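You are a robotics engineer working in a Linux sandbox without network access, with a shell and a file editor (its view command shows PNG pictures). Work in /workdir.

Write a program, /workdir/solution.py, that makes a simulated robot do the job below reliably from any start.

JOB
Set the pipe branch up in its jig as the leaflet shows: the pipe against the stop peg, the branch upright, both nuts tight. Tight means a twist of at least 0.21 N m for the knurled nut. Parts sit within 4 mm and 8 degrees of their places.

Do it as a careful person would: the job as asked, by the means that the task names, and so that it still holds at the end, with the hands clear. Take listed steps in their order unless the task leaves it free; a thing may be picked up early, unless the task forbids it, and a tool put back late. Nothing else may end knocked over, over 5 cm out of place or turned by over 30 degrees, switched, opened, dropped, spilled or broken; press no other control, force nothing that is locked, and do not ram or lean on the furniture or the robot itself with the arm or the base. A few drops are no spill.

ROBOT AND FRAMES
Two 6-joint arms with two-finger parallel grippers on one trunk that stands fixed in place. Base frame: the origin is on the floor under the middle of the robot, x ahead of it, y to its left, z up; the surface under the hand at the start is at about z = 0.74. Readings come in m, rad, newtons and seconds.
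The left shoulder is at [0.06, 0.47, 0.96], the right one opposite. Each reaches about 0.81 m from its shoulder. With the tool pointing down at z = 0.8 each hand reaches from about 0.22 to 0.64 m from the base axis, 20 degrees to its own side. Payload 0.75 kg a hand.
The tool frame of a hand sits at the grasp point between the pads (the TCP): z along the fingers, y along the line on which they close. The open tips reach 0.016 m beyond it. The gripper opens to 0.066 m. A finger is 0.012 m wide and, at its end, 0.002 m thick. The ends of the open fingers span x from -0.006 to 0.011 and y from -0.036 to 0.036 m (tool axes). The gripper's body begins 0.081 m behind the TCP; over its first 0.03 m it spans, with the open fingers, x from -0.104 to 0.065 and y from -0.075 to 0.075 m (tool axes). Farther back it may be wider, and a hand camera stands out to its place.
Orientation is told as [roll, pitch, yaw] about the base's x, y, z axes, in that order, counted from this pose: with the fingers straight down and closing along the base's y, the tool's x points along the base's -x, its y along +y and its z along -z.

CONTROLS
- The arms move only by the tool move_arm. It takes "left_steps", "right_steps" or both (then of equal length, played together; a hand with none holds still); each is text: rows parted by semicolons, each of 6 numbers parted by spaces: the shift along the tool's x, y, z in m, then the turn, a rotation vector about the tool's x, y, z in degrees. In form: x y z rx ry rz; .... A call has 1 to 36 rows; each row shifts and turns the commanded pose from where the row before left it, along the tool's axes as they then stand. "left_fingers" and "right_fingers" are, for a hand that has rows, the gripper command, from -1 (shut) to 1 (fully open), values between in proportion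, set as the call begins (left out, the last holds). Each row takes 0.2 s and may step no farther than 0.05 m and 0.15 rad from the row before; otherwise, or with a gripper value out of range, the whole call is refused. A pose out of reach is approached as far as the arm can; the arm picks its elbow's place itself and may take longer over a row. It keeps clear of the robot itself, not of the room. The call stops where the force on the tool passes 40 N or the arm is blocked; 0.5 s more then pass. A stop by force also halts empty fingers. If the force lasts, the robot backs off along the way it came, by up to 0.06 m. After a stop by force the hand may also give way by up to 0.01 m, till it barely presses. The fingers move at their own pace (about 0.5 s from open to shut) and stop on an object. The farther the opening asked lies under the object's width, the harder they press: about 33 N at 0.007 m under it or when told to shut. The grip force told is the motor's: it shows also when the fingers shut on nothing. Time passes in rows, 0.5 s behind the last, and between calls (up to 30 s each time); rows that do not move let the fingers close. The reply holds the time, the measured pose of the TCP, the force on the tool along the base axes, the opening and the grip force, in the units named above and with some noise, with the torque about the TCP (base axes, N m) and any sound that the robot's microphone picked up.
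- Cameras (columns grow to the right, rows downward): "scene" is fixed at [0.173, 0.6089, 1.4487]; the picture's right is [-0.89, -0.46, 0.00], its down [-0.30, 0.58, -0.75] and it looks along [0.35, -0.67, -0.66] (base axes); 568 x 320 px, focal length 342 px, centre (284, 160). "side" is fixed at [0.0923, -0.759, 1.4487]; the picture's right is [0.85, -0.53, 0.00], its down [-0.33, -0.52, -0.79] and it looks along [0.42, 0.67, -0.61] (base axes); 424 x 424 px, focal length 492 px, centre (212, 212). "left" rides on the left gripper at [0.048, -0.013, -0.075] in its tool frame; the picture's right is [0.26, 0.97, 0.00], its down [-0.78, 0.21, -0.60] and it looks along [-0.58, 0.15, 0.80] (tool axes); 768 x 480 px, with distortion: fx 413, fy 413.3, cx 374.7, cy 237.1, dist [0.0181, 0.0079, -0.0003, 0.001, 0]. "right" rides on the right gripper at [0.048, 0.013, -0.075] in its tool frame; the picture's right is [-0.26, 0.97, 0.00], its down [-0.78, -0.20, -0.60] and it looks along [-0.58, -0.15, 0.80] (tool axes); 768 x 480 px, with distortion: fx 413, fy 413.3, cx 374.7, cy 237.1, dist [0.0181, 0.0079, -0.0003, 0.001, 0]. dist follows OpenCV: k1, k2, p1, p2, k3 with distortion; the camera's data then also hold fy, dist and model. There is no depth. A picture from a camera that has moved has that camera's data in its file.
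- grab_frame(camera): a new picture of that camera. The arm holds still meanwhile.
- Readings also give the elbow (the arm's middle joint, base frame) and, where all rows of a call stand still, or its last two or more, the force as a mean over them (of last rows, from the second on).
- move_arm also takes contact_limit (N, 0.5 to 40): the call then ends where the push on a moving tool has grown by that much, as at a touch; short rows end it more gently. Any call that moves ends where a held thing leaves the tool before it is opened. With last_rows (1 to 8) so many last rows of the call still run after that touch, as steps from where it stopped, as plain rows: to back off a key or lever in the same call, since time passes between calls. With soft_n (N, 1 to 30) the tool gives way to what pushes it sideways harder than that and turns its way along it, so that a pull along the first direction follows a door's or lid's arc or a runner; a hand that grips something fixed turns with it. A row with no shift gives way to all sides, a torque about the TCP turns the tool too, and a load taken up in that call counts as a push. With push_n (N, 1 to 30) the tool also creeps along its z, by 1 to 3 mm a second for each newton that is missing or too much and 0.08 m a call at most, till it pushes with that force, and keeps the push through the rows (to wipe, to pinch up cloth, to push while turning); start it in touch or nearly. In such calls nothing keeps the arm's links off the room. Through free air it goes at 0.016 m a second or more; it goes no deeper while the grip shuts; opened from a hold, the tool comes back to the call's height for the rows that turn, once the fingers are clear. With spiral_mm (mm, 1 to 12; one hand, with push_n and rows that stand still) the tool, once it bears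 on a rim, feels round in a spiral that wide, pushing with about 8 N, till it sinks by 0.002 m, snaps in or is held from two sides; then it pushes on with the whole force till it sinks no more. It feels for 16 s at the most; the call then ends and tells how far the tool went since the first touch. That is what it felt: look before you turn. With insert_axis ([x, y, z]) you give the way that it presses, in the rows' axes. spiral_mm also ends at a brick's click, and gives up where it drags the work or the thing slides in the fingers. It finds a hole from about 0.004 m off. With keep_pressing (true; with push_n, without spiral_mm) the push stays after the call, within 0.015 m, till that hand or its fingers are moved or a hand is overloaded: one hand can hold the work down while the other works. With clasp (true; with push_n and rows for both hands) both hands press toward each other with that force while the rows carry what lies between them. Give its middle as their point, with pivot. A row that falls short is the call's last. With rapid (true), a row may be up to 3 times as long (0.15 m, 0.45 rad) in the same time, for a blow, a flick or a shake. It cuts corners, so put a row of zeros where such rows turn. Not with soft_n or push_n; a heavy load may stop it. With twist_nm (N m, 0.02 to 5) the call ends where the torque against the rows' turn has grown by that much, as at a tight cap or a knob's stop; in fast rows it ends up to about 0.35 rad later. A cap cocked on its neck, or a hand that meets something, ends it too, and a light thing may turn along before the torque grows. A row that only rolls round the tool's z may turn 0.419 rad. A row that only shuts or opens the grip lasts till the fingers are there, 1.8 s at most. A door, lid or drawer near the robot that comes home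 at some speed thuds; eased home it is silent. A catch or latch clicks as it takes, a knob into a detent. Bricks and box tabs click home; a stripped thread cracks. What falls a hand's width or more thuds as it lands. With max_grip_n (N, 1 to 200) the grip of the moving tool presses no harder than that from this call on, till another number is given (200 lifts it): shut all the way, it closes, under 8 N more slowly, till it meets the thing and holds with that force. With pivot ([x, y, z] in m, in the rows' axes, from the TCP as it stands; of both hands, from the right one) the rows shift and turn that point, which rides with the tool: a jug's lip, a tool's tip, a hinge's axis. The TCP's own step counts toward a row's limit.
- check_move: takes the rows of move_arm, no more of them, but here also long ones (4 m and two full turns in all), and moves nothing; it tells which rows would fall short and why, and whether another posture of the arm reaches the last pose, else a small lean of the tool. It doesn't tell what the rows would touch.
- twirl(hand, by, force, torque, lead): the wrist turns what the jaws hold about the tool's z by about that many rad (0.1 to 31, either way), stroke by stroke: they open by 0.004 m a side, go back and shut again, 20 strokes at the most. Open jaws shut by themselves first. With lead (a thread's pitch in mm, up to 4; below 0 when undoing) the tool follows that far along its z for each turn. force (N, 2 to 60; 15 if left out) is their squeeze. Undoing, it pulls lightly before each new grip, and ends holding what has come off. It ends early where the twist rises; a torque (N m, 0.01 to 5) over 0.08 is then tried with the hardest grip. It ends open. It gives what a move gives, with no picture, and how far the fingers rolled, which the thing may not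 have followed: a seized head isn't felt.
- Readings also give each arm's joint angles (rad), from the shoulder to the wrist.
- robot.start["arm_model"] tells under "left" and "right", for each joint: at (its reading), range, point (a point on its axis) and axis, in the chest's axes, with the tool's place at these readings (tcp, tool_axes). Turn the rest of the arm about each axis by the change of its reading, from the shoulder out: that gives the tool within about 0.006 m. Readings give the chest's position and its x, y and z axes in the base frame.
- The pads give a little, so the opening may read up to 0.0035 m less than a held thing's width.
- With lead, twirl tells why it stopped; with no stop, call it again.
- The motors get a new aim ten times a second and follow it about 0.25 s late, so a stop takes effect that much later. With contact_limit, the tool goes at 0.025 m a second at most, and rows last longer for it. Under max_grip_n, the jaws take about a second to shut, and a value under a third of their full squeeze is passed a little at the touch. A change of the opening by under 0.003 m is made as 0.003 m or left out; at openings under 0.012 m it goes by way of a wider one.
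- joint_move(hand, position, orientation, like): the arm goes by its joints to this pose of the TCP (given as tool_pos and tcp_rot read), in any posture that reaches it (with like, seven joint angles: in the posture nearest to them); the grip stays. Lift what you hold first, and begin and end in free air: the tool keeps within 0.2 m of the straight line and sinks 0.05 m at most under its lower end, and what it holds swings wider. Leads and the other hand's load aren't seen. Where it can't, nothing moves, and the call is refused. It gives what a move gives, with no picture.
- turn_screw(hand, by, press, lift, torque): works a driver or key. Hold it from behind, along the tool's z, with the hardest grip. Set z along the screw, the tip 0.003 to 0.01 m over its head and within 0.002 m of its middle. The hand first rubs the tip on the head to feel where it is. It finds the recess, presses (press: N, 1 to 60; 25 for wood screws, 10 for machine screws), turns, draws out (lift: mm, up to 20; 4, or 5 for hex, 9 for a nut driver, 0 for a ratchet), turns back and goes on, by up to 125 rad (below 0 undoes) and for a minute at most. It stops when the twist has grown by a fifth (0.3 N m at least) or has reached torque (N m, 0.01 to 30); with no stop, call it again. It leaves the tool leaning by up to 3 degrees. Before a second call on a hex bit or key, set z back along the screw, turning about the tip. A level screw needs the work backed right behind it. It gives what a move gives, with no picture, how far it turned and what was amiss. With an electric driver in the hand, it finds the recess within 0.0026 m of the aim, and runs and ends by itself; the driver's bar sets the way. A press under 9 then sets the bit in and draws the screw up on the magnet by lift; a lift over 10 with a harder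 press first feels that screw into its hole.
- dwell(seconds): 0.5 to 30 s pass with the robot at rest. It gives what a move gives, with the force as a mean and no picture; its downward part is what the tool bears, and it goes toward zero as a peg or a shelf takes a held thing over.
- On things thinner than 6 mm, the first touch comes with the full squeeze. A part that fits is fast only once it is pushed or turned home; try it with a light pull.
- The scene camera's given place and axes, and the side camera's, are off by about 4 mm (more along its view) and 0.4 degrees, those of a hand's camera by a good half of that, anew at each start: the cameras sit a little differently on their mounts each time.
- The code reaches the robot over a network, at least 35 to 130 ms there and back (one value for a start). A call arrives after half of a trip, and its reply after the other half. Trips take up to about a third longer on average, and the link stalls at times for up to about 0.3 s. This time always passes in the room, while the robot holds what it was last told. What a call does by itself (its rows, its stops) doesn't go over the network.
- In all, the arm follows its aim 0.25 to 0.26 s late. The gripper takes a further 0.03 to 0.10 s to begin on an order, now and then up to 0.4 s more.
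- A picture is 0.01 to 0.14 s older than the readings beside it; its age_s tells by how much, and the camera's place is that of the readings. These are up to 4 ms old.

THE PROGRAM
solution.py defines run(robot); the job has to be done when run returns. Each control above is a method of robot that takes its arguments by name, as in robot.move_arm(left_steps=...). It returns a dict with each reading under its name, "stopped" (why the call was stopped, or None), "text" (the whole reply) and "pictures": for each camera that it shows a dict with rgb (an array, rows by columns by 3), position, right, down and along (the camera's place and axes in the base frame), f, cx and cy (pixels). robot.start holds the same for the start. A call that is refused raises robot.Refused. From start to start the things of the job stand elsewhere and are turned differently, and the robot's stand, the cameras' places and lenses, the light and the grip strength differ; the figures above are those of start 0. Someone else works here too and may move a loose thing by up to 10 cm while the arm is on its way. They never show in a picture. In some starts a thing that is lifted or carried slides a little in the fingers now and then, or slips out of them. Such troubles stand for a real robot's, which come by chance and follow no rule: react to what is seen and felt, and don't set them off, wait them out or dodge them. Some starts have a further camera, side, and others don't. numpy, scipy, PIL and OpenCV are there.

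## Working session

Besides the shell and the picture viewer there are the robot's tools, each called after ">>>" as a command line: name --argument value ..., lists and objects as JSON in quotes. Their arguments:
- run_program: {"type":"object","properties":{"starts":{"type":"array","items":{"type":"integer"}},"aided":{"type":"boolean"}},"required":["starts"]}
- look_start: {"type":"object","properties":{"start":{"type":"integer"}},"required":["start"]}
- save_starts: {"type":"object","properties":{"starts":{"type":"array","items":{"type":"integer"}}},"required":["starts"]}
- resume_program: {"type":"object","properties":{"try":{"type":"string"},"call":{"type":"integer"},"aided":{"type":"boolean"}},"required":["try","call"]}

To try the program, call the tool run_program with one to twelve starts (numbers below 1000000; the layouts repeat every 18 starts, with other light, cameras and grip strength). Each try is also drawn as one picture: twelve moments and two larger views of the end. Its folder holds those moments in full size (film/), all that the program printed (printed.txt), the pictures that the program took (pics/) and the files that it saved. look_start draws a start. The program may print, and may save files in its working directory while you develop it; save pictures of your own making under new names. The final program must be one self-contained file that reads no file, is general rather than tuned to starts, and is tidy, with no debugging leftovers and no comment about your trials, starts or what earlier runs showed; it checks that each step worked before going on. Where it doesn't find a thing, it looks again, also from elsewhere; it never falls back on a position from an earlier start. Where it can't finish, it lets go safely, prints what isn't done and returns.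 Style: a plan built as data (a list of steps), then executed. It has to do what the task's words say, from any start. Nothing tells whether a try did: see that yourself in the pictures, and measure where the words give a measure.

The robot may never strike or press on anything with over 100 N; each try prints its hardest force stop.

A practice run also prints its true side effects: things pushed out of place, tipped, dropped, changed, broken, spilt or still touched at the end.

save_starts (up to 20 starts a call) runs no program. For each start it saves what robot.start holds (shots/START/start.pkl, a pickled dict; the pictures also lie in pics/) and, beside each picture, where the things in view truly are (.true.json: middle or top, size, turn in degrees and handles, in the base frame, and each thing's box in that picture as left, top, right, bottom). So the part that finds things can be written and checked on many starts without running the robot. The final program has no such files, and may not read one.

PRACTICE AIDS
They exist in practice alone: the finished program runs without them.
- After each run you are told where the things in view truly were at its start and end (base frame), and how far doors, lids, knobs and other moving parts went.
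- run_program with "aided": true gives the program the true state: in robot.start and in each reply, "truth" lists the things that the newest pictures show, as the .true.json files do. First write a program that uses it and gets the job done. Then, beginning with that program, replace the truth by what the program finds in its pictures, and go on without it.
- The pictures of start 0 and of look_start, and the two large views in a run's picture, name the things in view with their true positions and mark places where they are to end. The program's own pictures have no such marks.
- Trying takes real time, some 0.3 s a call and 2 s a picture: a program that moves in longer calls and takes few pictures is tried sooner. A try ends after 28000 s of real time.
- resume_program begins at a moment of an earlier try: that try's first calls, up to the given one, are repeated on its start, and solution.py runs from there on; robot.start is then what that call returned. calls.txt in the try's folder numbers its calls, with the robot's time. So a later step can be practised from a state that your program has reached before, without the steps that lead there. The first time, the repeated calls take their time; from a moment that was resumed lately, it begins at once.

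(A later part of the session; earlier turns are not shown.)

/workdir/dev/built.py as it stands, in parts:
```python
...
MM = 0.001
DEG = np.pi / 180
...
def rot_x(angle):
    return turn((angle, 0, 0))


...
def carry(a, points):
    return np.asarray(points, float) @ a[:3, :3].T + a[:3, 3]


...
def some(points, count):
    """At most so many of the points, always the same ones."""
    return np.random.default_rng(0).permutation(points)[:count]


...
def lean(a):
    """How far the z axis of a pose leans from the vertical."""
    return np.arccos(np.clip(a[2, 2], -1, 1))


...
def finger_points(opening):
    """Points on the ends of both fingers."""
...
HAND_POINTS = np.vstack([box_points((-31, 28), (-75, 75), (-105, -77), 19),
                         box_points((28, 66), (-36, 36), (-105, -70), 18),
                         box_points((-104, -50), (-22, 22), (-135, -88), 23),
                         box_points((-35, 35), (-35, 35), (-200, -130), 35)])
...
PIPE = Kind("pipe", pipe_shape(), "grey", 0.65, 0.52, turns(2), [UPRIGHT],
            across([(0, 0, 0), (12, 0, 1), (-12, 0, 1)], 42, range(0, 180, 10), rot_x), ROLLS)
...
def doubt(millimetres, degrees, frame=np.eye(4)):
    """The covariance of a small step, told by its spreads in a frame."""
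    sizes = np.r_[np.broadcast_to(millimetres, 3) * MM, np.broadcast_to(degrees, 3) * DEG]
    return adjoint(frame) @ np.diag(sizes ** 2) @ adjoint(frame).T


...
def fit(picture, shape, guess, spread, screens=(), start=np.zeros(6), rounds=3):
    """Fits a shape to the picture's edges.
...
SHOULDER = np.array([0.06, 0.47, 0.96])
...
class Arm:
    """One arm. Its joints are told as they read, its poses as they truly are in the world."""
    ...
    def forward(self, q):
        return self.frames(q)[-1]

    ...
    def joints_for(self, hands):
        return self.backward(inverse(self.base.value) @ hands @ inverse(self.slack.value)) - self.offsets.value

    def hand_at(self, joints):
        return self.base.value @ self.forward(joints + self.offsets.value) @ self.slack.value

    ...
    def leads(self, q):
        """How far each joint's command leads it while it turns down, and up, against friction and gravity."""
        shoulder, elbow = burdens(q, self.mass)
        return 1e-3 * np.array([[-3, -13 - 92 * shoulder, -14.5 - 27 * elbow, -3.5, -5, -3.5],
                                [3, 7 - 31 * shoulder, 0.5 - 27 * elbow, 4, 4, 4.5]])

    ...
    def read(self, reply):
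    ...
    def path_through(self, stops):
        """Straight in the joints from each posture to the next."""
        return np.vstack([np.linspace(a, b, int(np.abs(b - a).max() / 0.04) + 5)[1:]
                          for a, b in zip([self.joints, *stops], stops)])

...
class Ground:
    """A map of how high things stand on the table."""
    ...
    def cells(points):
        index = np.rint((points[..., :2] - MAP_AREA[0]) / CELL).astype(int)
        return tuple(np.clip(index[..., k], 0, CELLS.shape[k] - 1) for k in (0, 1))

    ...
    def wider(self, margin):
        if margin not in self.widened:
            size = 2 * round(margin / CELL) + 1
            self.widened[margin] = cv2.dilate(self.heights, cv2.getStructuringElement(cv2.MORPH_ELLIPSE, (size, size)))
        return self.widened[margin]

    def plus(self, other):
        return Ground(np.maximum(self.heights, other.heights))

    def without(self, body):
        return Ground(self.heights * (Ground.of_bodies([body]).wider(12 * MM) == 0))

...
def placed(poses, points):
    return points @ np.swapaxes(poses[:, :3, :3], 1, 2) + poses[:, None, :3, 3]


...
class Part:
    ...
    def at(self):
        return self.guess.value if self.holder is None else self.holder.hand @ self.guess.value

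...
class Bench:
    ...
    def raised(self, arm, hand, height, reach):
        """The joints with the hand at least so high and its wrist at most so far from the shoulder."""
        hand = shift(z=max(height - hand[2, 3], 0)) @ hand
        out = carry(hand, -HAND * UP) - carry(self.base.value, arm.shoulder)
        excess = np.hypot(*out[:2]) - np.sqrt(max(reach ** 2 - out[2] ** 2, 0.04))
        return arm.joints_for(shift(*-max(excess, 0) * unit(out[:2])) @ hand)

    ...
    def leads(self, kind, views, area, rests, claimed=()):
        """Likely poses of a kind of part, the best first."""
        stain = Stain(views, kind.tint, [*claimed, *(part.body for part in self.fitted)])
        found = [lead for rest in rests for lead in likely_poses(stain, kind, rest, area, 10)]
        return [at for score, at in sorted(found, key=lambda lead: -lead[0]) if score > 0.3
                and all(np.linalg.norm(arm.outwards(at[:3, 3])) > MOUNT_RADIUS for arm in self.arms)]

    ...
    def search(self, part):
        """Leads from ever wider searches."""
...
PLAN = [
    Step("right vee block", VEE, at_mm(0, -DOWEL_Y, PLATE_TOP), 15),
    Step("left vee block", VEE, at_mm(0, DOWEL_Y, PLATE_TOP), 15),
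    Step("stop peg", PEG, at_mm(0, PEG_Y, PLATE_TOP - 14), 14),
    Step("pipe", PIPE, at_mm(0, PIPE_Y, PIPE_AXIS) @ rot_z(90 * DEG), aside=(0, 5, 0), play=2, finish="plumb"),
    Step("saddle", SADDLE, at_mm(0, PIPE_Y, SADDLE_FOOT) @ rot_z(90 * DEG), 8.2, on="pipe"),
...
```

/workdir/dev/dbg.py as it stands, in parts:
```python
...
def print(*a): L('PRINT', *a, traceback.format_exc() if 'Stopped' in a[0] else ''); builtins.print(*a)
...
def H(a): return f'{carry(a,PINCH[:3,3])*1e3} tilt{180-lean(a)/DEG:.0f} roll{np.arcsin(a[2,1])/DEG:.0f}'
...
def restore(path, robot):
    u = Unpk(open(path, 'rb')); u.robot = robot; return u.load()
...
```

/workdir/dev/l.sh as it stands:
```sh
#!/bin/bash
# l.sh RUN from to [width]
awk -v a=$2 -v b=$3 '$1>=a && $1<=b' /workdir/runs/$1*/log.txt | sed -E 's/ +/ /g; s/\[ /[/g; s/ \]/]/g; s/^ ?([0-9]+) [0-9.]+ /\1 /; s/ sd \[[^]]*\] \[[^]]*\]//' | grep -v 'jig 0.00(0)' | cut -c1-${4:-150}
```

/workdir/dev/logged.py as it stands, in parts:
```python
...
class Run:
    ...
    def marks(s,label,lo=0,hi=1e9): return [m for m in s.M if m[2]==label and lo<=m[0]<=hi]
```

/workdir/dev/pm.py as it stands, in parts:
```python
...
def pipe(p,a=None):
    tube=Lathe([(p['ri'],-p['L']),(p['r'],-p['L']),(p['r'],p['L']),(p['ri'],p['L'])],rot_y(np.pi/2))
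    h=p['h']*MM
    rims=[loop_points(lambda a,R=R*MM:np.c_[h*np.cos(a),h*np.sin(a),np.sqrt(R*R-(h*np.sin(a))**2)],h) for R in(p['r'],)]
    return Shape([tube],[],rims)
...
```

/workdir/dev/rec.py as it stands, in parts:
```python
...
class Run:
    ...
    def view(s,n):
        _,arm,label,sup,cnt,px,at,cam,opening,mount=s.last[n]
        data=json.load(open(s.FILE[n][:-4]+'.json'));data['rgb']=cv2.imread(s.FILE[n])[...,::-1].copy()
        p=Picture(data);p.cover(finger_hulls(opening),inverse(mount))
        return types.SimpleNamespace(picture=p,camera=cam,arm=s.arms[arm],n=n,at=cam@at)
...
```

```bash
cd /workdir; dev/l.sh 038_start42 225 361 190 | grep -v -E '\] jig|credible|\] pipe' | awk 'NR<=125'
```

```text
225 inspected True [-88.4 -412.8 21.4] h90.9 l22.6 | truth drilled pipe [-90. -413. 21.] err [1.6 0.2 0.4] yaw 91.0 tilt 23
225 PLAN right final c9.4 w42 [-88.4 -412.8 21.4] tilt26 roll-13 > [0. -1.1 57.9] tilt25 roll10 goal [0. -1.1 57.9] h-90.0 l0.0
225 PICK
226 go right [-102.9 -386.1 84.4] tilt26 roll-13 -> [-102.5 -385.8 85.6] tilt26 roll-13 lag [0.3 1.5 -0.3] F [0.3 0.4 2.2] w 56.0 q [26. 16.7 119.8 -34.9 48.3 -39.1]
228 glide to [-94.9 -401.5 48.6] tilt25 roll-12 -> [-92.7 -400.6 50.1] tilt25 roll-13 lag [1.9 0.1 0.7] F [-0.9 1.1 1.2] w 56.0
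230 hover 6 over [-89. -412.8 21.6] tilt26 roll-12 -> [-84.5 -410.6 29.1] tilt25 roll-13 lag [5.7 0.9 2.] F [-2.4 -1. 1.1] w 56.0 miss 0 4 4 -8 -1 6
231 inch (0 16 0 -0 5 -0)>(-3 19 -4 -7 -6 9) [-84.8 -411.8 22.9] tilt25 roll-13 lag [3.2 0.3 2.1] F [-2.7 -2.9 2.4] w 55.7
232 inch (3 0 0 11 14 -12)>(3 2 0 2 11 0) [-86.9 -412.6 22.6] tilt26 roll-13 lag [2.1 0.4 3.] F [-1.3 -1.5 1.6] w 56.0
233 inch (1 3 0 6 6 -2)>(4 4 0 5 12 -7) [-89.7 -413.1 21.5] tilt26 roll-12 lag [2.4 0.8 2.5] F [-3. -1.2 1.2] w 56.0
233 crept 0.7 -0.1
234 fingers 0 grip 21.6 -> [-89.6 -412.7 21.5] tilt26 roll-12 lag [2.4 0.5 2.5] F [-0.7 -0.1 3.4] w 42.9
235 glide to [-89.6 -412.7 61.5] tilt26 roll-12 -> [-87.1 -411.4 63.4] tilt25 roll-12 lag [10.2 2.9 20.] F [0.1 0.4 -7.6] w 42.9
236 load True [-88.4 -411.3 63.5] h90.9 l22.3 | truth drilled pipe [-89. -411. 63.] err [0.6 -0.3 0.5] yaw 91.0 tilt 23
236 INSERT
236 BRING
237 go right [0.1 4.1 86.8] tilt25 roll10 -> [-1.8 2.8 84.3] tilt24 roll10 lag [5.3 8.4 18.9] F [-5.8 -5.9 -3.5] w 42.2 q [41.4 54.7 48.8 12.8 55.1 122.2]
238 load True [-0. 2. 81.3] h-89.9 l1.2 | truth drilled pipe [0. 1. 81.] err [-0. 1. 0.3] yaw -90.0 tilt 10
239 hover 12 over [-0.5 -1.7 60.9] tilt24 roll9 -> [-2. 6.8 70.] tilt25 roll10 lag [4.6 3. 14.] F [0.6 1.1 -2.6] w 42.2 miss -12 -6 -1 1 17 -4
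240 load True [-0.4 6.2 66.7] h-89.8 l1.1 | truth drilled pipe [-1. 5. 67.] err [0.6 1.2 -0.3] yaw -90.0 tilt 10
241 inch (-9 0 0 2 12 -5)>(-8 1 7 4 -5 -4) [1.7 1.5 67.7] tilt25 roll10 lag [3.7 2.8 16.7] F [-1.8 -0.4 -3.6] w 42.2
242 inch (-1 3 0 -1 10 -3)>(0 2 0 -6 16 0) [-0.7 -1.1 65.] tilt24 roll9 lag [4.5 3.2 15.7] F [-2.8 -2.7 -3.8] w 42.2
243 inch (-1 2 0 1 -4 -3)>(0 0 0 0 0 0) [-0.7 -1.1 65.] tilt24 roll9 lag [5.2 3.3 15.1] F [-1.9 -1.6 -3.] w 42.2
244 inch (-1 2 0 1 -4 -3)>(0 3 -1 2 0 0) [-1. -0.9 63.5] tilt24 roll9 lag [6.2 3.4 15.7] F [-4.6 -3.5 -3.2] w 42.2
245 inch (-1 0 0 1 -3 -3)>(0 4 -4 0 0 0) [-0.7 -0.6 62.4] tilt24 roll9 lag [6.9 2.9 16.8] F [-7.4 -5.2 -4.] w 42.2
245 crept 0.9 1.6
245 SINK
246 inch (-1 3 0 1 1 -2)>(0 0 -2 0 1 0) [-0.5 -0.3 63.] tilt24 roll9 lag [6.9 2.2 15.] F [-1.7 -1.3 -0.2] w 42.2
247 inch (-1 3 0 1 1 -2)>(0 2 2 5 -3 -5) [-1.2 0.1 61.4] tilt24 roll9 lag [6.4 0.7 13.1] F [-6.6 -3.6 -1.] w 42.2
248 inch (-2 3 0 1 2 -3)>(-2 0 0 4 0 -4) [-0.7 -0.3 61.6] tilt24 roll9 lag [6.5 -0.7 11.2] F [-1. 0.1 3.7] w 42.2
249 inch (-1 3 0 0 2 -2)>(0 0 0 2 -2 -2) [-0.5 0.2 61.8] tilt24 roll9 lag [6.4 -1.7 9.] F [-4.3 -2.1 3.5] w 42.2
250 inch (-2 3 0 0 4 -2)>(-1 1 -3 3 5 -1) [-0.7 0. 62.] tilt24 roll9 lag [6.2 -2.9 6.7] F [-6.5 -2.6 2.7] w 42.2
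251 inch (-2 3 0 1 3 -2)>(-2 0 -2 2 4 -4) [-0.3 -0.7 62.5] tilt24 roll8 lag [6.1 -3.8 4.4] F [-5.5 -2.3 1.1] w 42.2
252 inch (0 3 0 0 0 0)>(0 2 -2 0 2 2) [-0.4 -0.7 61.8] tilt24 roll8 lag [5.7 -4. 2.5] F [-0.8 2.4 7.8] w 42.2
252 SUNK [0. 0.9 0.1] Fz 7.8
253 load True [0.4 -1.3 58.6] h-89.9 l0.9 | truth drilled pipe [0. -3. 59.] err [0.4 1.7 -0.4] yaw -90.0 tilt 9
253 PLUMB
253 LET_GO
254 fingers 0.066 grip 0.0 -> [-0.7 -0.5 62.6] tilt24 roll8 lag [5.9 -3.9 2.7] F [3.4 3.5 -0.7] w 65.9
255 glide to [-4.7 -12.3 89.9] tilt24 roll8 -> [-4.9 -12.4 89.8] tilt24 roll8 lag [4.5 2.6 33.6] F [6.5 4.7 -1.2] w 65.9
256 glide to [-8.8 -24.1 127.1] tilt24 roll8 -> [-8.7 -24.3 128.] tilt24 roll8 lag [3.2 0.4 31.4] F [6.7 5.5 -0.6] w 65.9
258 go right [-51.9 0.1 148.7] tilt16 roll0 -> [-51.8 0.8 148.4] tilt16 roll0 lag [0.3 1.7 9.] F [-5.4 -8.1 -0.5] w 65.9 q [51.7 54. 35.5 -11.2 80. 45.8]
260 go right [-17.2 -43.2 152.] tilt12 roll0 -> [-19.4 -44. 151.9] tilt12 roll0 lag [2.6 1.2 32.3] F [8.8 7. 0.1] w 65.9 q [40.8 52.2 37.6 7.2 80.9 -36.6]
261 SEEN pipe False [-0.4 -2.2 58.4] h-89.9 l8.2 | truth drilled pipe [0. -3. 59.] err [-0.4 0.8 -0.6] yaw -90.0 tilt 9
261 SITS False [-0.4 -2.2 58.4] h-89.9 l8.2 | truth drilled pipe [0. -3. 59.] err [-0.4 0.8 -0.6] yaw -90.0 tilt 9
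261 inspect pipe [-0.4 -2.2 58.4] h-89.9 l8.2
262 go right [-119.1 -15.4 264.3] tilt12 roll0 -> [-119.1 -16.3 264.6] tilt12 roll-0 lag [-3.5 -2.1 28.1] F [5.7 7. 1.3] w 65.9 q [54.7 38.3 41.9 -7.2 91. 36.9]
264 go right [-44.5 -97.4 272.] tilt8 roll0 -> [-44. -97.9 270.9] tilt8 roll0 lag [0.7 -0. 8.] F [-4.9 -3.8 -1.6] w 65.9 q [39.1 39.7 37.6 5.1 96.5 -37.1]
265 inspected True [-0.1 -2.4 58.4] h-89.9 l8.6 | truth drilled pipe [0. -3. 59.] err [-0.1 0.6 -0.6] yaw -90.0 tilt 9
265 PLAN right final c15.0 w42 [-0.1 -2.4 58.4] tilt29 roll19 > [0. -1.1 57.9] tilt25 roll10 goal [0. -1.1 57.9] h-90.0 l0.0
265 PICK
266 go right [-20.7 -29.3 119.7] tilt29 roll19 -> [-21.4 -29.6 116.8] tilt29 roll18 lag [0.2 2.5 6.6] F [0.8 1.2 1.4] w 56.0 q [42.1 39.4 73. 8.3 39.8 121.1]
268 glide to [-8.6 -14. 85.3] tilt29 roll19 -> [-8.4 -13.4 86.4] tilt29 roll19 lag [3. 4.7 9.2] F [-4. -4.6 0.9] w 56.0
270 hover 6 over [0.2 -2.4 59.2] tilt29 roll19 -> [1.4 -1. 66.8] tilt30 roll19 lag [3.3 4.9 9.4] F [-5.4 -4.5 0.5] w 56.0 miss 1 1 3 -7 -4 8
271 inch (0 8 0 0 0 0)>(3 11 -4 -6 -6 7) [1. 0.1 61.6] tilt30 roll19 lag [2.6 3.5 8.3] F [-3.4 -2.8 1.4] w 56.0
272 inch (-2 2 0 -2 9 2)>(0 2 0 -1 0 2) [0.8 -0.2 60.3] tilt29 roll19 lag [2.3 1.8 7.3] F [-0.5 -1. 1.4] w 56.0
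273 inch (-2 0 0 1 9 -2)>(0 1 -1 -4 18 2) [-1.4 -2.5 58.2] tilt28 roll18 lag [3.7 2.1 8.6] F [-4.8 -5.2 1.1] w 56.0
274 inch (-2 0 0 2 -5 -2)>(-2 2 -7 -2 5 0) [0.2 -2.9 59.] tilt28 roll18 lag [3.7 2.2 8.7] F [-2.9 -2.6 1.] w 56.0
274 crept 0.5 -0.1
275 fingers 0 grip 22.3 -> [0.1 -1.7 57.7] tilt29 roll18 lag [3.6 0.9 9.1] F [-2.6 -0.4 5.3] w 42.9
276 glide to [0.1 -1.7 97.7] tilt29 roll18 -> [-6.2 -3.6 65.4] tilt26 roll17 lag [14.9 7.8 88.3] F [9.7 11.1 -11.2] w 42.9
277 glide to [0.1 -1.7 97.7] tilt29 roll18 -> [-7.4 -4.7 64.7] tilt26 roll16 lag [13.8 5.7 81.3] F [17.1 18.4 -8.4] w 42.9
278 glide to [0.1 -1.7 97.7] tilt29 roll18 -> [-7.6 -5.2 70.8] tilt26 roll16 lag [14.6 7.3 77.6] F [5. 6.8 -10.9] w 42.9
278 !! pick: the right arm cannot lift its load
278 FREE_HAND
279 fingers None grip 22.0 -> [-7.7 -5.2 71.9] tilt26 roll16 lag [13.9 7.3 76.8] F [5.9 6.4 -10.8] w 42.9
280 glide to [-7.7 -5.2 101.9] tilt26 roll16 -> [-11.3 -7.7 77.7] tilt24 roll15 lag [13.1 7.3 78.8] F [7.1 7.9 -10.6] w 42.9
281 glide to [-7.7 -5.2 101.9] tilt26 roll16 -> [-11.2 -8.3 78.6] tilt24 roll15 lag [10.1 5.1 71.7] F [12.1 12.6 -9.] w 42.9
282 glide to [-7.7 -5.2 101.9] tilt26 roll16 -> [-11.6 -9. 81.6] tilt24 roll14 lag [10.1 7.6 69.] F [5.5 5.4 -9.6] w 42.9
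282 SET_DOWN
282 BRING
283 glide to [-0. -2.9 87.2] tilt29 roll19 -> [-0. -5. 80.8] tilt28 roll18 lag [9. 6.3 56.8] F [8.4 8.1 -7.6] w 42.9
284 load True [0.3 -4.3 80.5] h-88.3 l16.0 | truth drilled pipe [0. -4. 80.] err [0.3 -0.3 0.5] yaw -87.0 tilt 16
285 hover 12 over [-0.2 -4.1 58.2] tilt18 roll13 -> [1.5 -2.5 68.1] tilt19 roll14 lag [4.2 5.7 18.5] F [-6.6 -6.9 -4.1] w 42.2 miss 1 0 -8 -5 7 2
286 load True [2. -1.5 66.7] h-89.8 l10.5 | truth drilled pipe [2. -2. 66.] err [0. 0.5 0.7] yaw -90.0 tilt 12
287 inch (-1 7 0 9 -0 -1)>(5 4 -5 -4 2 3) [0.4 -1.4 67.4] tilt19 roll14 lag [3.7 4.7 15.1] F [-2.8 -0.8 -3.4] w 42.2
288 inch (-5 6 0 13 2 -3)>(-1 14 -14 10 12 0) [-1.1 -1.2 62.6] tilt18 roll13 lag [5.3 2.9 16.4] F [-7.9 -6.5 -3.3] w 42.2
289 inch (-4 0 0 1 3 -5)>(-2 0 0 4 0 0) [-0.7 -1.6 62.6] tilt18 roll13 lag [6.1 1.3 16.5] F [-0.3 0.7 -2.5] w 42.2
290 inch (-3 0 0 1 3 -4)>(-2 0 4 2 -2 -4) [-0.5 -2.7 61.3] tilt18 roll13 lag [6.9 0.2 17.] F [0.3 1.6 1.5] w 42.2
291 inch (-2 0 0 1 2 -2)>(0 -2 3 1 -5 -1) [-0.2 -2.2 61.8] tilt18 roll13 lag [7.3 -0.8 17.1] F [2.7 5. 6.5] w 42.2
292 inch (-2 0 0 1 3 -2)>(-2 -1 0 6 7 -6) [-1. -3.1 62.] tilt18 roll12 lag [8.2 -1.6 16.1] F [-4.3 -1.5 -4.1] w 42.2
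292 crept 1.3 3.2
292 SINK
293 inch (-1 3 0 1 -2 -2)>(0 1 -2 1 2 0) [-1.1 -3. 61.9] tilt18 roll12 lag [8.5 -2.1 14.] F [-6.4 -2.6 -2.6] w 42.2
294 inch (-2 3 0 1 -2 -2)>(0 0 -1 0 0 -1) [-0.9 -2.8 62.3] tilt18 roll12 lag [9.1 -2.9 12.2] F [-3.1 1.2 -2.] w 42.2
295 inch (-2 3 0 1 -1 -2)>(-1 2 1 2 -2 0) [-0.9 -3.2 60.8] tilt18 roll12 lag [9.2 -3.9 10.7] F [-2.4 2.5 -0.3] w 42.2
296 inch (-1 3 0 1 -1 -2)>(0 -2 4 2 -7 -2) [-0.6 -2.5 61.1] tilt18 roll12 lag [9. -4.8 9.2] F [-1.3 3.1 6.3] w 42.2
296 SUNK [-0.3 1.8 1.2] Fz 6.3
296 LET_GO
297 fingers 0.066 grip 0.1 -> [-0.3 -2.2 61.2] tilt19 roll12 lag [9.3 -4.7 9.6] F [3.3 4. 0.1] w 65.9
298 glide to [-6.5 -9.4 89.7] tilt19 roll12 -> [-5. -12. 89.6] tilt18 roll12 lag [3.7 4. 34.6] F [6.3 6. -1.1] w 65.9
299 glide to [-11.2 -19. 128.1] tilt18 roll12 -> [-12.4 -18.5 128.5] tilt19 roll13 lag [2.6 2.2 32.9] F [6.6 6. -0.9] w 65.9
299 inspect pipe [-0.4 -0.7 59.6] h-89.7 l9.2
300 go right [-119.1 -14.1 265.4] tilt12 roll0 -> [-118.1 -13. 271.6] tilt13 roll0 lag [-3.3 -2.7 26.6] F [5.4 8.2 2.9] w 65.9 q [54.9 38.8 39.7 -7.4 91.8 37.]
302 go right [-44.3 -96. 273.2] tilt8 roll0 -> [-44.1 -94.1 272.1] tilt8 roll0 lag [0.1 -1.6 8.9] F [2.2 2.1 2.3] w 65.9 q [39.3 40.6 35.7 5.3 97.3 -37.1]
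303 inspected True [-0.1 -2.2 58.5] h-90.0 l12.1 | truth drilled pipe [0. -2. 59.] err [-0.1 -0.2 -0.5] yaw -90.0 tilt 12
303 PLAN right final c15.5 w42 [-0.1 -14.2 58.5] tilt31 roll22 > [-0. -13.1 57.9] tilt25 roll10 goal [0. -1.1 57.9] h-90.0 l0.0
303 PICK
304 go right [-24.5 -40.9 118.4] tilt31 roll22 -> [-24.3 -40.2 118.4] tilt31 roll22 lag [2.2 3.8 30.] F [5. 4.1 -1.2] w 56.0 q [42.4 36.2 79.5 5.1 33.6 122.5]
306 glide to [-10.1 -25.9 84.6] tilt31 roll22 -> [-10.3 -25.4 84.6] tilt31 roll22 lag [3. 5.1 9.3] F [-3.4 -3.3 1.3] w 56.0
308 hover 6 over [0.3 -14.2 59.] tilt31 roll22 -> [0.9 -13.1 65.9] tilt32 roll22 lag [3.9 5.6 9.6] F [-4.3 -4.2 1.8] w 56.0 miss -1 1 4 1 -8 -5
309 inch (0 8 0 0 0 0)>(1 10 -5 1 -14 -3) [2.4 -11. 63.] tilt32 roll23 lag [1.4 2.6 7.2] F [-2.8 -1.6 0.5] w 56.0
310 inch (-1 0 0 -1 15 -1)>(0 4 0 2 12 -5) [0.1 -12.6 59.1] tilt31 roll22 lag [2.3 1.5 8.5] F [-1.6 -2.4 0.1] w 56.0
311 inch (-2 0 0 2 5 -3)>(-1 0 0 0 0 0) [0.5 -13.1 59.1] tilt31 roll22 lag [2.2 0.5 8.1] F [0. -0.2 0.6] w 56.0
312 inch (-1 0 0 1 5 -2)>(0 0 -2 0 19 0) [-1.7 -14.7 57.8] tilt30 roll21 lag [3.9 1.3 9.] F [-4.3 -3.6 0.3] w 56.0
313 inch (-1 0 0 2 -8 -3)>(0 0 -1 0 -1 0) [-1.3 -14.4 58.3] tilt30 roll22 lag [4.8 1.7 9.7] F [-3.1 -2.8 1.2] w 56.0
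314 inch (-1 1 0 2 -6 -3)>(-4 0 0 5 -11 -9) [1.6 -14.6 59.5] tilt31 roll22 lag [3.6 1.6 8.8] F [-3.2 -1.7 1.5] w 56.0
315 inch (2 1 0 -2 3 3)>(0 2 0 0 -3 0) [1.8 -14.5 58.5] tilt31 roll22 lag [2. 1.7 7.9] F [0.5 0.1 2.4] w 56.0
316 inch (2 0 0 -2 6 4)>(0 0 0 -3 0 2) [2. -14.8 58.5] tilt31 roll22 lag [0.5 2.2 7.7] F [-0.4 -1.4 1.1] w 56.0
317 inch (2 0 0 -3 6 5)>(2 0 0 -5 17 10) [-0.9 -16.1 56.6] tilt30 roll21 lag [1.9 3.6 9.3] F [-4.4 -3.3 1.3] w 56.0
318 inch (1 0 0 -0 -8 2)>(2 0 0 -2 -10 5) [-0.2 -14.3 57.7] tilt31 roll22 lag [1.4 3.4 9.1] F [-0.5 -0.4 1.5] w 56.0
318 crept 0.3 -1.3
319 fingers 0 grip 22.0 -> [-0.1 -14.1 57.3] tilt31 roll22 lag [1.3 3.3 9.1] F [-1. -2.1 3.6] w 42.9
320 glide to [-0.1 -14.1 97.3] tilt31 roll22 -> [-0.1 -14.1 98.5] tilt31 roll22 lag [8. 7.8 52.6] F [1.8 -0.1 -9.1] w 42.9
321 load True [-0.6 -2.1 99.9] h-89.5 l12.5 | truth drilled pipe [-1. -2. 100.] err [0.4 -0.1 -0.1] yaw -89.0 tilt 13
321 INSERT
321 BRING
322 glide to [0.3 -9.4 85.9] tilt24 roll10 -> [0.2 -10.3 83.3] tilt23 roll10 lag [5.6 4.1 18.3] F [-6.8 -5.2 -3.6] w 42.9
323 load True [0.2 2.3 84.7] h-89.6 l0.2 | truth drilled pipe [0. 2. 84.] err [0.2 0.3 0.7] yaw -90.0 tilt 0
324 hover 12 over [0.2 -14.6 56.1] tilt23 roll9 -> [1.5 -8.1 66.] tilt24 roll11 lag [1.9 5.3 13.7] F [0.8 -0.6 -3.5] w 42.9 miss -9 -7 5 7 12 -8
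325 load True [2.3 3.8 66.3] h-90.1 l1.3 | truth drilled pipe [2. 4. 66.] err [0.3 -0.2 0.3] yaw -90.0 tilt 1
326 inch (-6 0 0 10 14 -10)>(3 1 6 7 -3 -6) [-0.6 -7.9 62.8] tilt24 roll10 lag [3.6 2.1 15.6] F [-2.2 -2.1 -2.1] w 42.9
327 inch (-9 0 0 4 12 -6)>(-6 0 4 9 12 -19) [-1.7 -11.5 60.8] tilt24 roll10 lag [6.8 0.9 17.1] F [-0.3 2.2 -2.] w 42.9
328 inch (-5 0 0 2 -3 -6)>(-1 0 0 1 0 -4) [-1.3 -11.8 60.9] tilt24 roll10 lag [9.2 -1. 17.4] F [-2.4 0.2 -0.9] w 42.9
328 crept 3.3 5.2
328 SINK
```

```bash
cd /workdir/dev; export OMP_NUM_THREADS=1; cat > t34.py <<'E'
"""heights of loaded swings"""
import sys,glob,pickle,types
exec(''.join(open(f).read() for f in sorted(glob.glob('/workdir/src/*.py'))))
for d in sorted(d for a in sys.argv[1:] for d in glob.glob(f'/workdir/runs/{a}*')):
    o=[]
    for n,name,fn,before,path,after,cmd,F,M,load in pickle.load(open(d+'/leads.pkl','rb')):
        if load and len(path)>6:
            a=Arm.__new__(Arm);a.sign=1 if name=='right' else -1;a.shoulder=SHOULDER*[1,-a.sign,1]
            p=np.array([a.forward(q)[:3,3] for q in path]);L=np.linalg.norm(np.diff(p,axis=0),axis=1).sum()
            if L>0.1: o.append('%d %s %.0f'%(n,load[:4],(p[:,2].max()-0.74)*1e3)+('!' if p[:,2].max()>0.74+0.23 else ''))
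    print(d.split('/')[-1],' | '.join(o))
E
python t34.py 038
```

```text
038_start38 48 vee  138 | 85 vee  113 | 115 vee  209 | 149 stop 171 | 177 stop 170 | 217 pipe 207 | 247 sadd 176 | 279 stra 173 | 306 stra 222 | 347 stra 77 | 377 stra 220 | 412 nut 173 | 450 nut 169 | 574 nut 166 | 706 bran 265! | 768 flan 210
038_start42 70 vee  115 | 108 vee  225 | 160 stop 175 | 188 stop 172 | 237 pipe 198 | 377 sadd 226 | 411 sadd 148 | 441 sadd 167 | 496 stra 177 | 524 stra 197 | 563 stra 175 | 593 stra 223 | 643 nut 168 | 759 nut 200 | 881 bran 194 | 925 flan 266!
038_start44 50 vee  148 | 114 vee  136 | 160 stop 175 | 190 stop 171 | 228 pipe 210 | 268 sadd 153 | 303 stra 168 | 368 stra 264! | 399 stra 196 | 438 nut 159 | 465 nut 177 | 591 nut 192 | 713 bran 197 | 777 flan 212
038_start45 49 vee  268! | 92 vee  110 | 120 vee  226 | 165 stop 181 | 190 stop 167 | 224 pipe 339! | 256 sadd 169 | 316 stra 167 | 353 stra 170 | 382 stra 224 | 426 nut 122 | 453 nut 166 | 568 nut 165 | 693 bran 192 | 733 flan 215
038_start50 50 vee  178 | 88 vee  333! | 97 vee  176 | 128 vee  332! | 188 vee  164 | 217 vee  126 | 255 stop 177 | 351 stop 256! | 378 stop 157 | 416 pipe 207 | 449 sadd 214 | 488 stra 166 | 531 stra 210 | 567 nut 120 | 595 nut 193 | 714 nut 194 | 846 bran 214 | 889 flan 213
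038_start51 49 vee  171 | 82 vee  219 | 161 vee  166 | 203 stop 211 | 240 pipe 189 | 259 pipe 115 | 302 sadd 157 | 347 stra 184 | 388 stra 62 | 417 stra 166 | 469 nut 184 | 586 nut 168 | 706 bran 210 | 828 flan 270!
038_start52 73 vee  160 | 108 vee  204 | 138 vee  171 | 180 stop 215 | 213 stop 170 | 247 pipe 204 | 283 sadd 216 | 318 stra 163 | 359 stra 203 | 399 nut 167 | 429 nut 170 | 550 nut 169 | 691 bran 196 | 780 flan 251!
038_start53 50 vee  128 | 89 vee  215 | 125 stop 323! | 168 pipe 212 | 213 sadd 159 | 252 stra 217 | 290 stra 63 | 322 stra 214 | 365 nut 193 | 484 nut 168 | 610 bran 263! | 664 flan 208
038_start54 50 vee  180 | 99 vee  216 | 130 vee  168 | 172 stop 177 | 198 stop 167 | 236 pipe 202 | 280 sadd 165 | 313 stra 172 | 391 stra 208 | 431 nut 124 | 462 nut 171 | 497 nut 89 | 526 nut 174 | 699 nut 170 | 818 bran 273! | 875 flan 220
```

```bash
cd /workdir; grep -h -E "SITS.*drilled pipe" runs/0{29,35,36,37,38}*/log.txt | sed -E 's/ +/ /g' | awk '{print $4, $NF}' | sort | uniq -c; cd dev; cat > t35.py <<'E'
"""t35.py run state call kind : the ways of a loaded go"""
import sys,glob,pickle,types
exec(''.join(open(f).read() for f in sorted(glob.glob('/workdir/src/*.py')))+open('/workdir/dev/dbg.py').read())
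L=lambda *a:None
for job in sys.argv[1:]:
    run,k,n=job.split(':');d='/workdir/runs/'+run;k=int(k);n=int(n)
    f,_,_=restore(d+f'/state{k}.pkl',None)
    r=[r for r in pickle.load(open(d+'/leads.pkl','rb')) if r[0]==n][0]
    M=[m for m in pickle.load(open(d+'/marks.pkl','rb')) if m[0]<n and m[2]==r[9]][-1]
    arm=[a for a in f.arms if a.name==r[1]][0];arm.joints=r[3];arm.opening=M[8]
    part=f.parts[PLAN[k].name];part.guess.value=M[9]@M[6];part.holder=arm;arm.load=part
    f.clutter=f.clutter.without(part.body)
    goal=arm.hand_at(r[5]);ground=f.clutter.plus(f.jig)
    points=[HAND_POINTS,finger_points(arm.opening),carry(part.guess.value,some(part.kind.shape.skin,150))]
    end=arm.joints_for(goal);print(job,H(arm.hand),'>',H(goal))
    for height, reach in ((0, 1), (0.1, 0.58), (0.14, 0.57), (0.18, 0.55), (0.24, 0.48), (0.32, 0.35)):
        stops = [q for q in (f.raised(arm, h, height, reach) for h in (arm.hand, goal)) if height and not np.isnan(q).any()] + [end]
        hands = np.array([arm.hand_at(q) for q in (arm.joints, *arm.path_through(stops))])
        swept = placed(hands, np.vstack(points))
        depth = np.array([ground.depth(swept, margin * MM) for margin in (0, 9, 18)])
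        gone = np.r_[0, np.cumsum(np.linalg.norm(np.diff(hands[:, :3, 3], axis=0), axis=1))]
        allowed = np.maximum(depth[:, :1] - 0.4 * gone, depth[:, -1:] - 0.4 * (gone[-1] - gone))
        v=depth - np.maximum(allowed, -0.03);m,i=np.unravel_index(v.argmax(),v.shape)
        g=ground.wider((0,9,18)[m]*MM)[Ground.cells(swept[i])];j=(g-swept[i,:,2]).argmax()
        print('  ',height,'viol %.0f'%(v.max()*1e3),'margin',m,'at %d/%d'%(i,len(hands)),'depths',depth.max(1)*1e3,'point',j,len(HAND_POINTS),swept[i,j]*1e3,'ground %.0f'%(g[j]*1e3))
E
OMP_NUM_THREADS=1 python t35.py 038_start50:1:88 038_start45:3:224 038_start53:2:125 038_start45:0:49 038_start38:9:706 038_start42:10:925 038_start44:5:368 038_start54:9:818
```

```text
      1 False 7
      1 False 9
     29 True 0
     10 True 1
038_start50:1:88 [-113.1 -134.1   56.6] tilt22 roll0 > [-17.2 100.8  72.8] tilt22 roll-0
   0 viol 94 margin 2 at 44/54 depths [59.7 61.6 64.4] point 568 278 [35.8 39.7 42.7] ground 107
   0.1 viol 68 margin 2 at 52/67 depths [33.4 36.7 37.9] point 568 278 [31.2 44.3 69.2] ground 107
   0.14 viol 51 margin 2 at 66/72 depths [-28.1   1.   21.3] point 542 278 [38.6 82.3 85.8] ground 107
   0.18 viol 50 margin 2 at 75/79 depths [-28.1  -0.3  20. ] point 636 278 [34.8 82.  87.1] ground 107
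   0.24 viol 48 margin 2 at 88/92 depths [-28.1  -7.1  17.8] point 636 278 [34.2 81.  89.3] ground 107
   0.32 viol 42 margin 2 at 127/131 depths [-28.1 -16.2  11.5] point 591 278 [31.7 81.9 95.6] ground 107
038_start45:3:224 [ -33.1 -315.6   75.8] tilt17 roll9 > [-0.5  3.  84. ] tilt17 roll9
   0 viol 74 margin 2 at 15/38 depths [39.5 43.7 44. ] point 576 278 [ 22.1 -69.9  63.2] ground 107
   0.1 viol 59 margin 2 at 20/46 depths [19.8 23.6 34.3] point 499 278 [ 20.6 -53.5  78.2] ground 107
   0.14 viol 14 margin 0 at 44/47 depths [-15.3  -1.6  34.3] point 510 278 [   0.4 -119.    77.2] ground 62
   0.18 viol 11 margin 0 at 46/49 depths [-19.   -1.6  34.3] point 510 278 [  -0.2 -119.6   80.9] ground 62
   0.24 viol 8 margin 0 at 59/62 depths [-21.7  -1.6  34.3] point 510 278 [  -0.7 -120.1   83.6] ground 62
   0.32 viol 0 margin 0 at 88/89 depths [-25.4  -1.6  34.3] point 575 278 [-14.3  93.9  67.8] ground 42
038_start53:2:125 [149.1 341.4  91.4] tilt37 roll-0 > [  -3.  -132.1   98.6] tilt38 roll0
   0 viol 264 margin 2 at 18/37 depths [ 93.1 198.4 234. ] point 566 278 [124.3  92.7  36. ] ground 270
   0.1 viol 264 margin 2 at 22/45 depths [ 93.1 198.4 234. ] point 566 278 [124.3  92.7  36. ] ground 270
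   0.14 viol 221 margin 2 at 24/47 depths [ 46.9 145.6 191.2] point 506 278 [122.3  92.8  78.8] ground 270
   0.18 viol 38 margin 2 at 24/51 depths [-29.7 -20.1   8.5] point 527 278 [115.6 121.2 126.5] ground 135
   0.24 viol 9 margin 1 at 59/62 depths [-29.7 -21.4  -3.1] point 521 278 [  -9.9 -119.3   61.9] ground 41
   0.32 viol 4 margin 1 at 90/93 depths [-29.7 -26.5  -3.1] point 521 278 [ -10.2 -118.9   67. ] ground 41
038_start45:0:49 [ 174.9 -369.8   53.6] tilt29 roll-0 > [-18.8 -96.4  74.1] tilt29 roll-0
   0 viol 263 margin 2 at 6/31 depths [231.6 232.7 233.1] point 568 278 [ 208.2 -298.2   36.9] ground 270
   0.1 viol 233 margin 1 at 20/40 depths [203.4 203.5 203.5] point 568 278 [ 154.1 -212.    66.5] ground 270
   0.14 viol 193 margin 1 at 22/43 depths [162.8 162.9 162.9] point 568 278 [ 154.7 -212.   107.1] ground 270
   0.18 viol 153 margin 2 at 24/47 depths [118.7 122.5 122.5] point 568 278 [ 147.7 -208.7  147.5] ground 270
   0.24 viol 0 margin 1 at 58/59 depths [-30.8 -28.3 -28.3] point 568 278 [ 44.2 -97.7  58.1] ground 30
   0.32 viol 0 margin 1 at 95/96 depths [-30.8 -28.3 -28.3] point 568 278 [ 44.2 -97.7  58.1] ground 30
038_start38:9:706 [159.4 216.6  80.6] tilt30 roll0 > [  3.5  -1.3 169.1] tilt30 roll0
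   0 viol 37 margin 2 at 9/15 depths [-1.7  0.2  6.5] point 639 278 [63.9 61.  98.2] ground 105
   0.1 viol 33 margin 2 at 13/23 depths [-4.5 -2.3  3. ] point 639 278 [ 62.7  62.1 101.8] ground 105
   0.14 viol 21 margin 2 at 15/28 depths [-13.7 -11.3  -8.9] point 639 278 [ 53.9  69.2 116. ] ground 107
   0.18 viol 6 margin 2 at 20/36 depths [-26.2 -25.8 -23.9] point 639 278 [ 23.7  69.8 131. ] ground 107
   0.24 viol 0 margin 1 at 56/57 depths [-31.  -29.1 -29.1] point 639 278 [ -2.9  -7.2 130.1] ground 101
   0.32 viol 0 margin 1 at 90/91 depths [-31.  -29.1 -29.1] point 639 278 [ -2.9  -7.2 130.1] ground 101
038_start42:10:925 [-122.7   90.9   51.8] tilt30 roll-0 > [  2.    1.7 185.3] tilt29 roll-1
   0 viol 61 margin 2 at 33/53 depths [11.  20.3 30.6] point 610 278 [-27.2   8.6 114.8] ground 145
   0.1 viol 44 margin 2 at 40/61 depths [-0.9  7.  14.4] point 541 278 [-21.3  16.4 132.9] ground 147
   0.14 viol 25 margin 2 at 45/64 depths [-16.6  -9.6  -5.5] point 590 278 [-14.5  20.6 152.8] ground 147
   0.18 viol 8 margin 2 at 56/70 depths [-25.4 -25.2 -21.9] point 624 278 [-21.5  12.7 169.2] ground 147
   0.24 viol 0 margin 0 at 86/87 depths [-25.4 -25.2 -25.2] point 557 278 [ -9.7   3.6 172.7] ground 147
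   0.32 viol 0 margin 0 at 118/119 depths [-25.4 -25.2 -25.2] point 557 278 [ -9.7   3.6 172.7] ground 147
038_start44:5:368 [ 213.6 -335.6   49.6] tilt45 roll-0 > [-216.4  159.1   38. ] tilt45 roll-1
   0 viol 264 margin 2 at 8/31 depths [233.7 233.7 234. ] point 551 278 [ 191.1 -118.2   36. ] ground 270
   0.1 viol 220 margin 2 at 8/43 depths [190.  190.  190.1] point 601 278 [ 238.2 -219.1   79.9] ground 270
   0.14 viol 180 margin 1 at 15/49 depths [150.4 150.4 150.4] point 601 278 [ 193.6 -130.9  119.6] ground 270
   0.18 viol 141 margin 2 at 18/55 depths [  1.3 103.3 110.9] point 551 278 [ 186.4 -170.8  159.1] ground 270
   0.24 viol 83 margin 2 at 59/70 depths [ 1.3 10.4 52.9] point 107 278 [-308.6   68.7  217.1] ground 270
   0.32 viol 104 margin 2 at 97/106 depths [ 1.3 20.9 73.7] point 107 278 [-309.1   68.7  196.3] ground 270
038_start54:9:818 [152.6 110.7  78.5] tilt37 roll-0 > [ -1.1   0.2 169.9] tilt37 roll-0
   0 viol 49 margin 2 at 6/18 depths [ 8.3 13.9 19.3] point 639 278 [97.  57.3 69.2] ground 88
   0.1 viol 43 margin 2 at 9/25 depths [ 2.7  7.7 12.6] point 543 278 [97.4 70.2 75.9] ground 88
   0.14 viol 25 margin 2 at 14/27 depths [-17.   -8.5  -5.3] point 602 278 [ 68.8  60.7 108.2] ground 103
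   0.18 viol 9 margin 2 at 20/32 depths [-23.4 -21.1 -20.8] point 639 278 [ 51.3  49.1 127.9] ground 107
   0.24 viol 0 margin 0 at 52/53 depths [-28.  -27.9 -27.9] point 602 278 [ -6.9   8.1 129. ] ground 101
   0.32 viol 0 margin 0 at 86/87 depths [-28.  -27.9 -27.9] point 602 278 [ -6.9   8.1 129. ] ground 101
```

```bash
cd /workdir/dev; cat > t36.py <<'E'
"""pipe roll in hand"""
from rec import *
for d in sorted(d for a in sys.argv[1:] for d in glob.glob(f'/workdir/runs/{a}*')):
    R=Run(d);o=[]
    for l in open(d+'/log.txt'):
        m=re.search(r'^ *(\d+) .*load True.* l([\d.]+) \| truth drilled pipe.*tilt (\d+)',l)
        if not m: continue
        n=int(m[1]);v=R.view(n);at=R.last[n][6]
        if R.last[n][2]!='pipe': continue
        r=[]
        for sd,start in ((5,0),(5,9),(5,-9)):
            f=fit(v.picture,PIPE.shape,at@rot_x(start*DEG),doubt(0.6,[sd,1,1]),[])
            r.append('%.0f'%(lean(v.camera@f.at)/DEG))
        o.append('%d bel %s tru %s -> %s'%(n,m[2],m[3],'/'.join(r)))
    print(d.split('/')[-1],' | '.join(o))
E
OMP_NUM_THREADS=1 python t36.py 038 036
```

```text
036_start34 213 bel 0.5 tru 1 -> 1/0/1 | 215 bel 0.7 tru 0 -> 1/1/1 | 217 bel 1.6 tru 2 -> 1/2/1 | 226 bel 0.1 tru 0 -> 0/0/0
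036_start35 185 bel 0.4 tru 1 -> 0/1/0 | 187 bel 0.4 tru 1 -> 0/0/0 | 189 bel 1.5 tru 1 -> 1/2/1 | 201 bel 0.4 tru 0 -> 1/1/1 | 292 bel 44.4 tru 45 -> 44/44/44 | 294 bel 20.3 tru 20 -> 20/20/20 | 296 bel 19.7 tru 20 -> 20/20/20 | 323 bel 19.0 tru 19 -> 19/19/19 | 325 bel 0.3 tru 1 -> 0/0/1 | 327 bel 0.3 tru 1 -> 0/0/0 | 338 bel 0.3 tru 1 -> 1/1/1
036_start36 230 bel 5.3 tru 5 -> 5/5/5 | 232 bel 0.5 tru 1 -> 1/1/1 | 234 bel 1.8 tru 2 -> 2/2/2 | 244 bel 0.3 tru 0 -> 0/0/0
036_start37 237 bel 0.9 tru 1 -> 1/1/1 | 240 bel 0.4 tru 0 -> 1/1/1 | 242 bel 1.3 tru 1 -> 1/1/1 | 254 bel 0.0 tru 0 -> 0/0/0
036_start38 233 bel 2.7 tru 16 -> 3/3/3 | 236 bel 10.0 tru 10 -> 10/10/10
036_start39 233 bel 1.1 tru 1 -> 1/1/1 | 235 bel 0.3 tru 0 -> 0/0/0 | 237 bel 1.6 tru 1 -> 2/2/2 | 248 bel 0.3 tru 0 -> 0/0/0
036_start40 196 bel 0.4 tru 0 -> 0/0/0 | 198 bel 0.4 tru 1 -> 0/0/0 | 200 bel 1.7 tru 2 -> 2/2/2 | 216 bel 0.2 tru 0 -> 0/0/0
036_start41 177 bel 4.4 tru 5 -> 5/4/5 | 180 bel 1.0 tru 1 -> 1/1/1 | 182 bel 1.4 tru 1 -> 1/1/1 | 189 bel 0.1 tru 0 -> 0/0/0
038_start38 216 bel 0.8 tru 1 -> 1/1/1 | 218 bel 0.4 tru 0 -> 0/0/0 | 220 bel 1.3 tru 1 -> 1/1/1 | 227 bel 0.3 tru 0 -> 0/0/0
038_start42 236 bel 22.3 tru 23 -> 22/22/22 | 238 bel 1.2 tru 10 -> 10/10/11 | 240 bel 1.1 tru 10 -> 10/10/5 | 253 bel 0.9 tru 9 -> 8/8/9 | 284 bel 16.0 tru 16 -> 16/16/16 | 286 bel 10.5 tru 12 -> 12/12/12 | 321 bel 12.5 tru 13 -> 12/13/12 | 323 bel 0.2 tru 0 -> 0/0/0 | 325 bel 1.3 tru 1 -> 1/1/1 | 337 bel 0.4 tru 1 -> 0/0/0 | 338 bel 0.4 tru 1 -> 0/0/0
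038_start44 227 bel 0.7 tru 1 -> 1/1/1 | 229 bel 0.5 tru 1 -> 0/0/0 | 231 bel 1.4 tru 1 -> 1/1/1 | 243 bel 0.1 tru 0 -> 0/0/0
038_start45 223 bel 0.2 tru 0 -> 0/0/0 | 225 bel 0.5 tru 0 -> 0/0/0 | 227 bel 0.8 tru 1 -> 1/1/1 | 236 bel 0.1 tru 0 -> 0/0/0
038_start50 415 bel 3.4 tru 3 -> 3/3/3 | 417 bel 0.4 tru 1 -> 0/0/1 | 419 bel 2.0 tru 2 -> 2/2/2 | 430 bel 0.3 tru 0 -> 0/0/0
038_start51 238 bel 81.8 tru 15 -> 85/90/74 | 258 bel 42.8 tru 43 -> 43/43/43 | 260 bel 9.8 tru 10 -> 10/10/10 | 262 bel 2.4 tru 3 -> 2/2/2 | 274 bel 0.2 tru 0 -> 0/0/0
038_start52 246 bel 1.0 tru 1 -> 1/1/1 | 248 bel 0.6 tru 0 -> 1/1/1 | 250 bel 1.6 tru 2 -> 2/2/2 | 260 bel 0.5 tru 0 -> 1/1/0
038_start53 167 bel 0.4 tru 1 -> 0/0/0 | 169 bel 0.3 tru 1 -> 0/0/0 | 171 bel 1.5 tru 1 -> 1/1/1 | 185 bel 0.2 tru 0 -> 0/0/0
038_start54 235 bel 5.4 tru 5 -> 5/5/5 | 237 bel 0.5 tru 1 -> 1/1/1 | 239 bel 1.6 tru 2 -> 2/2/2 | 249 bel 0.5 tru 0 -> 0/0/0
```

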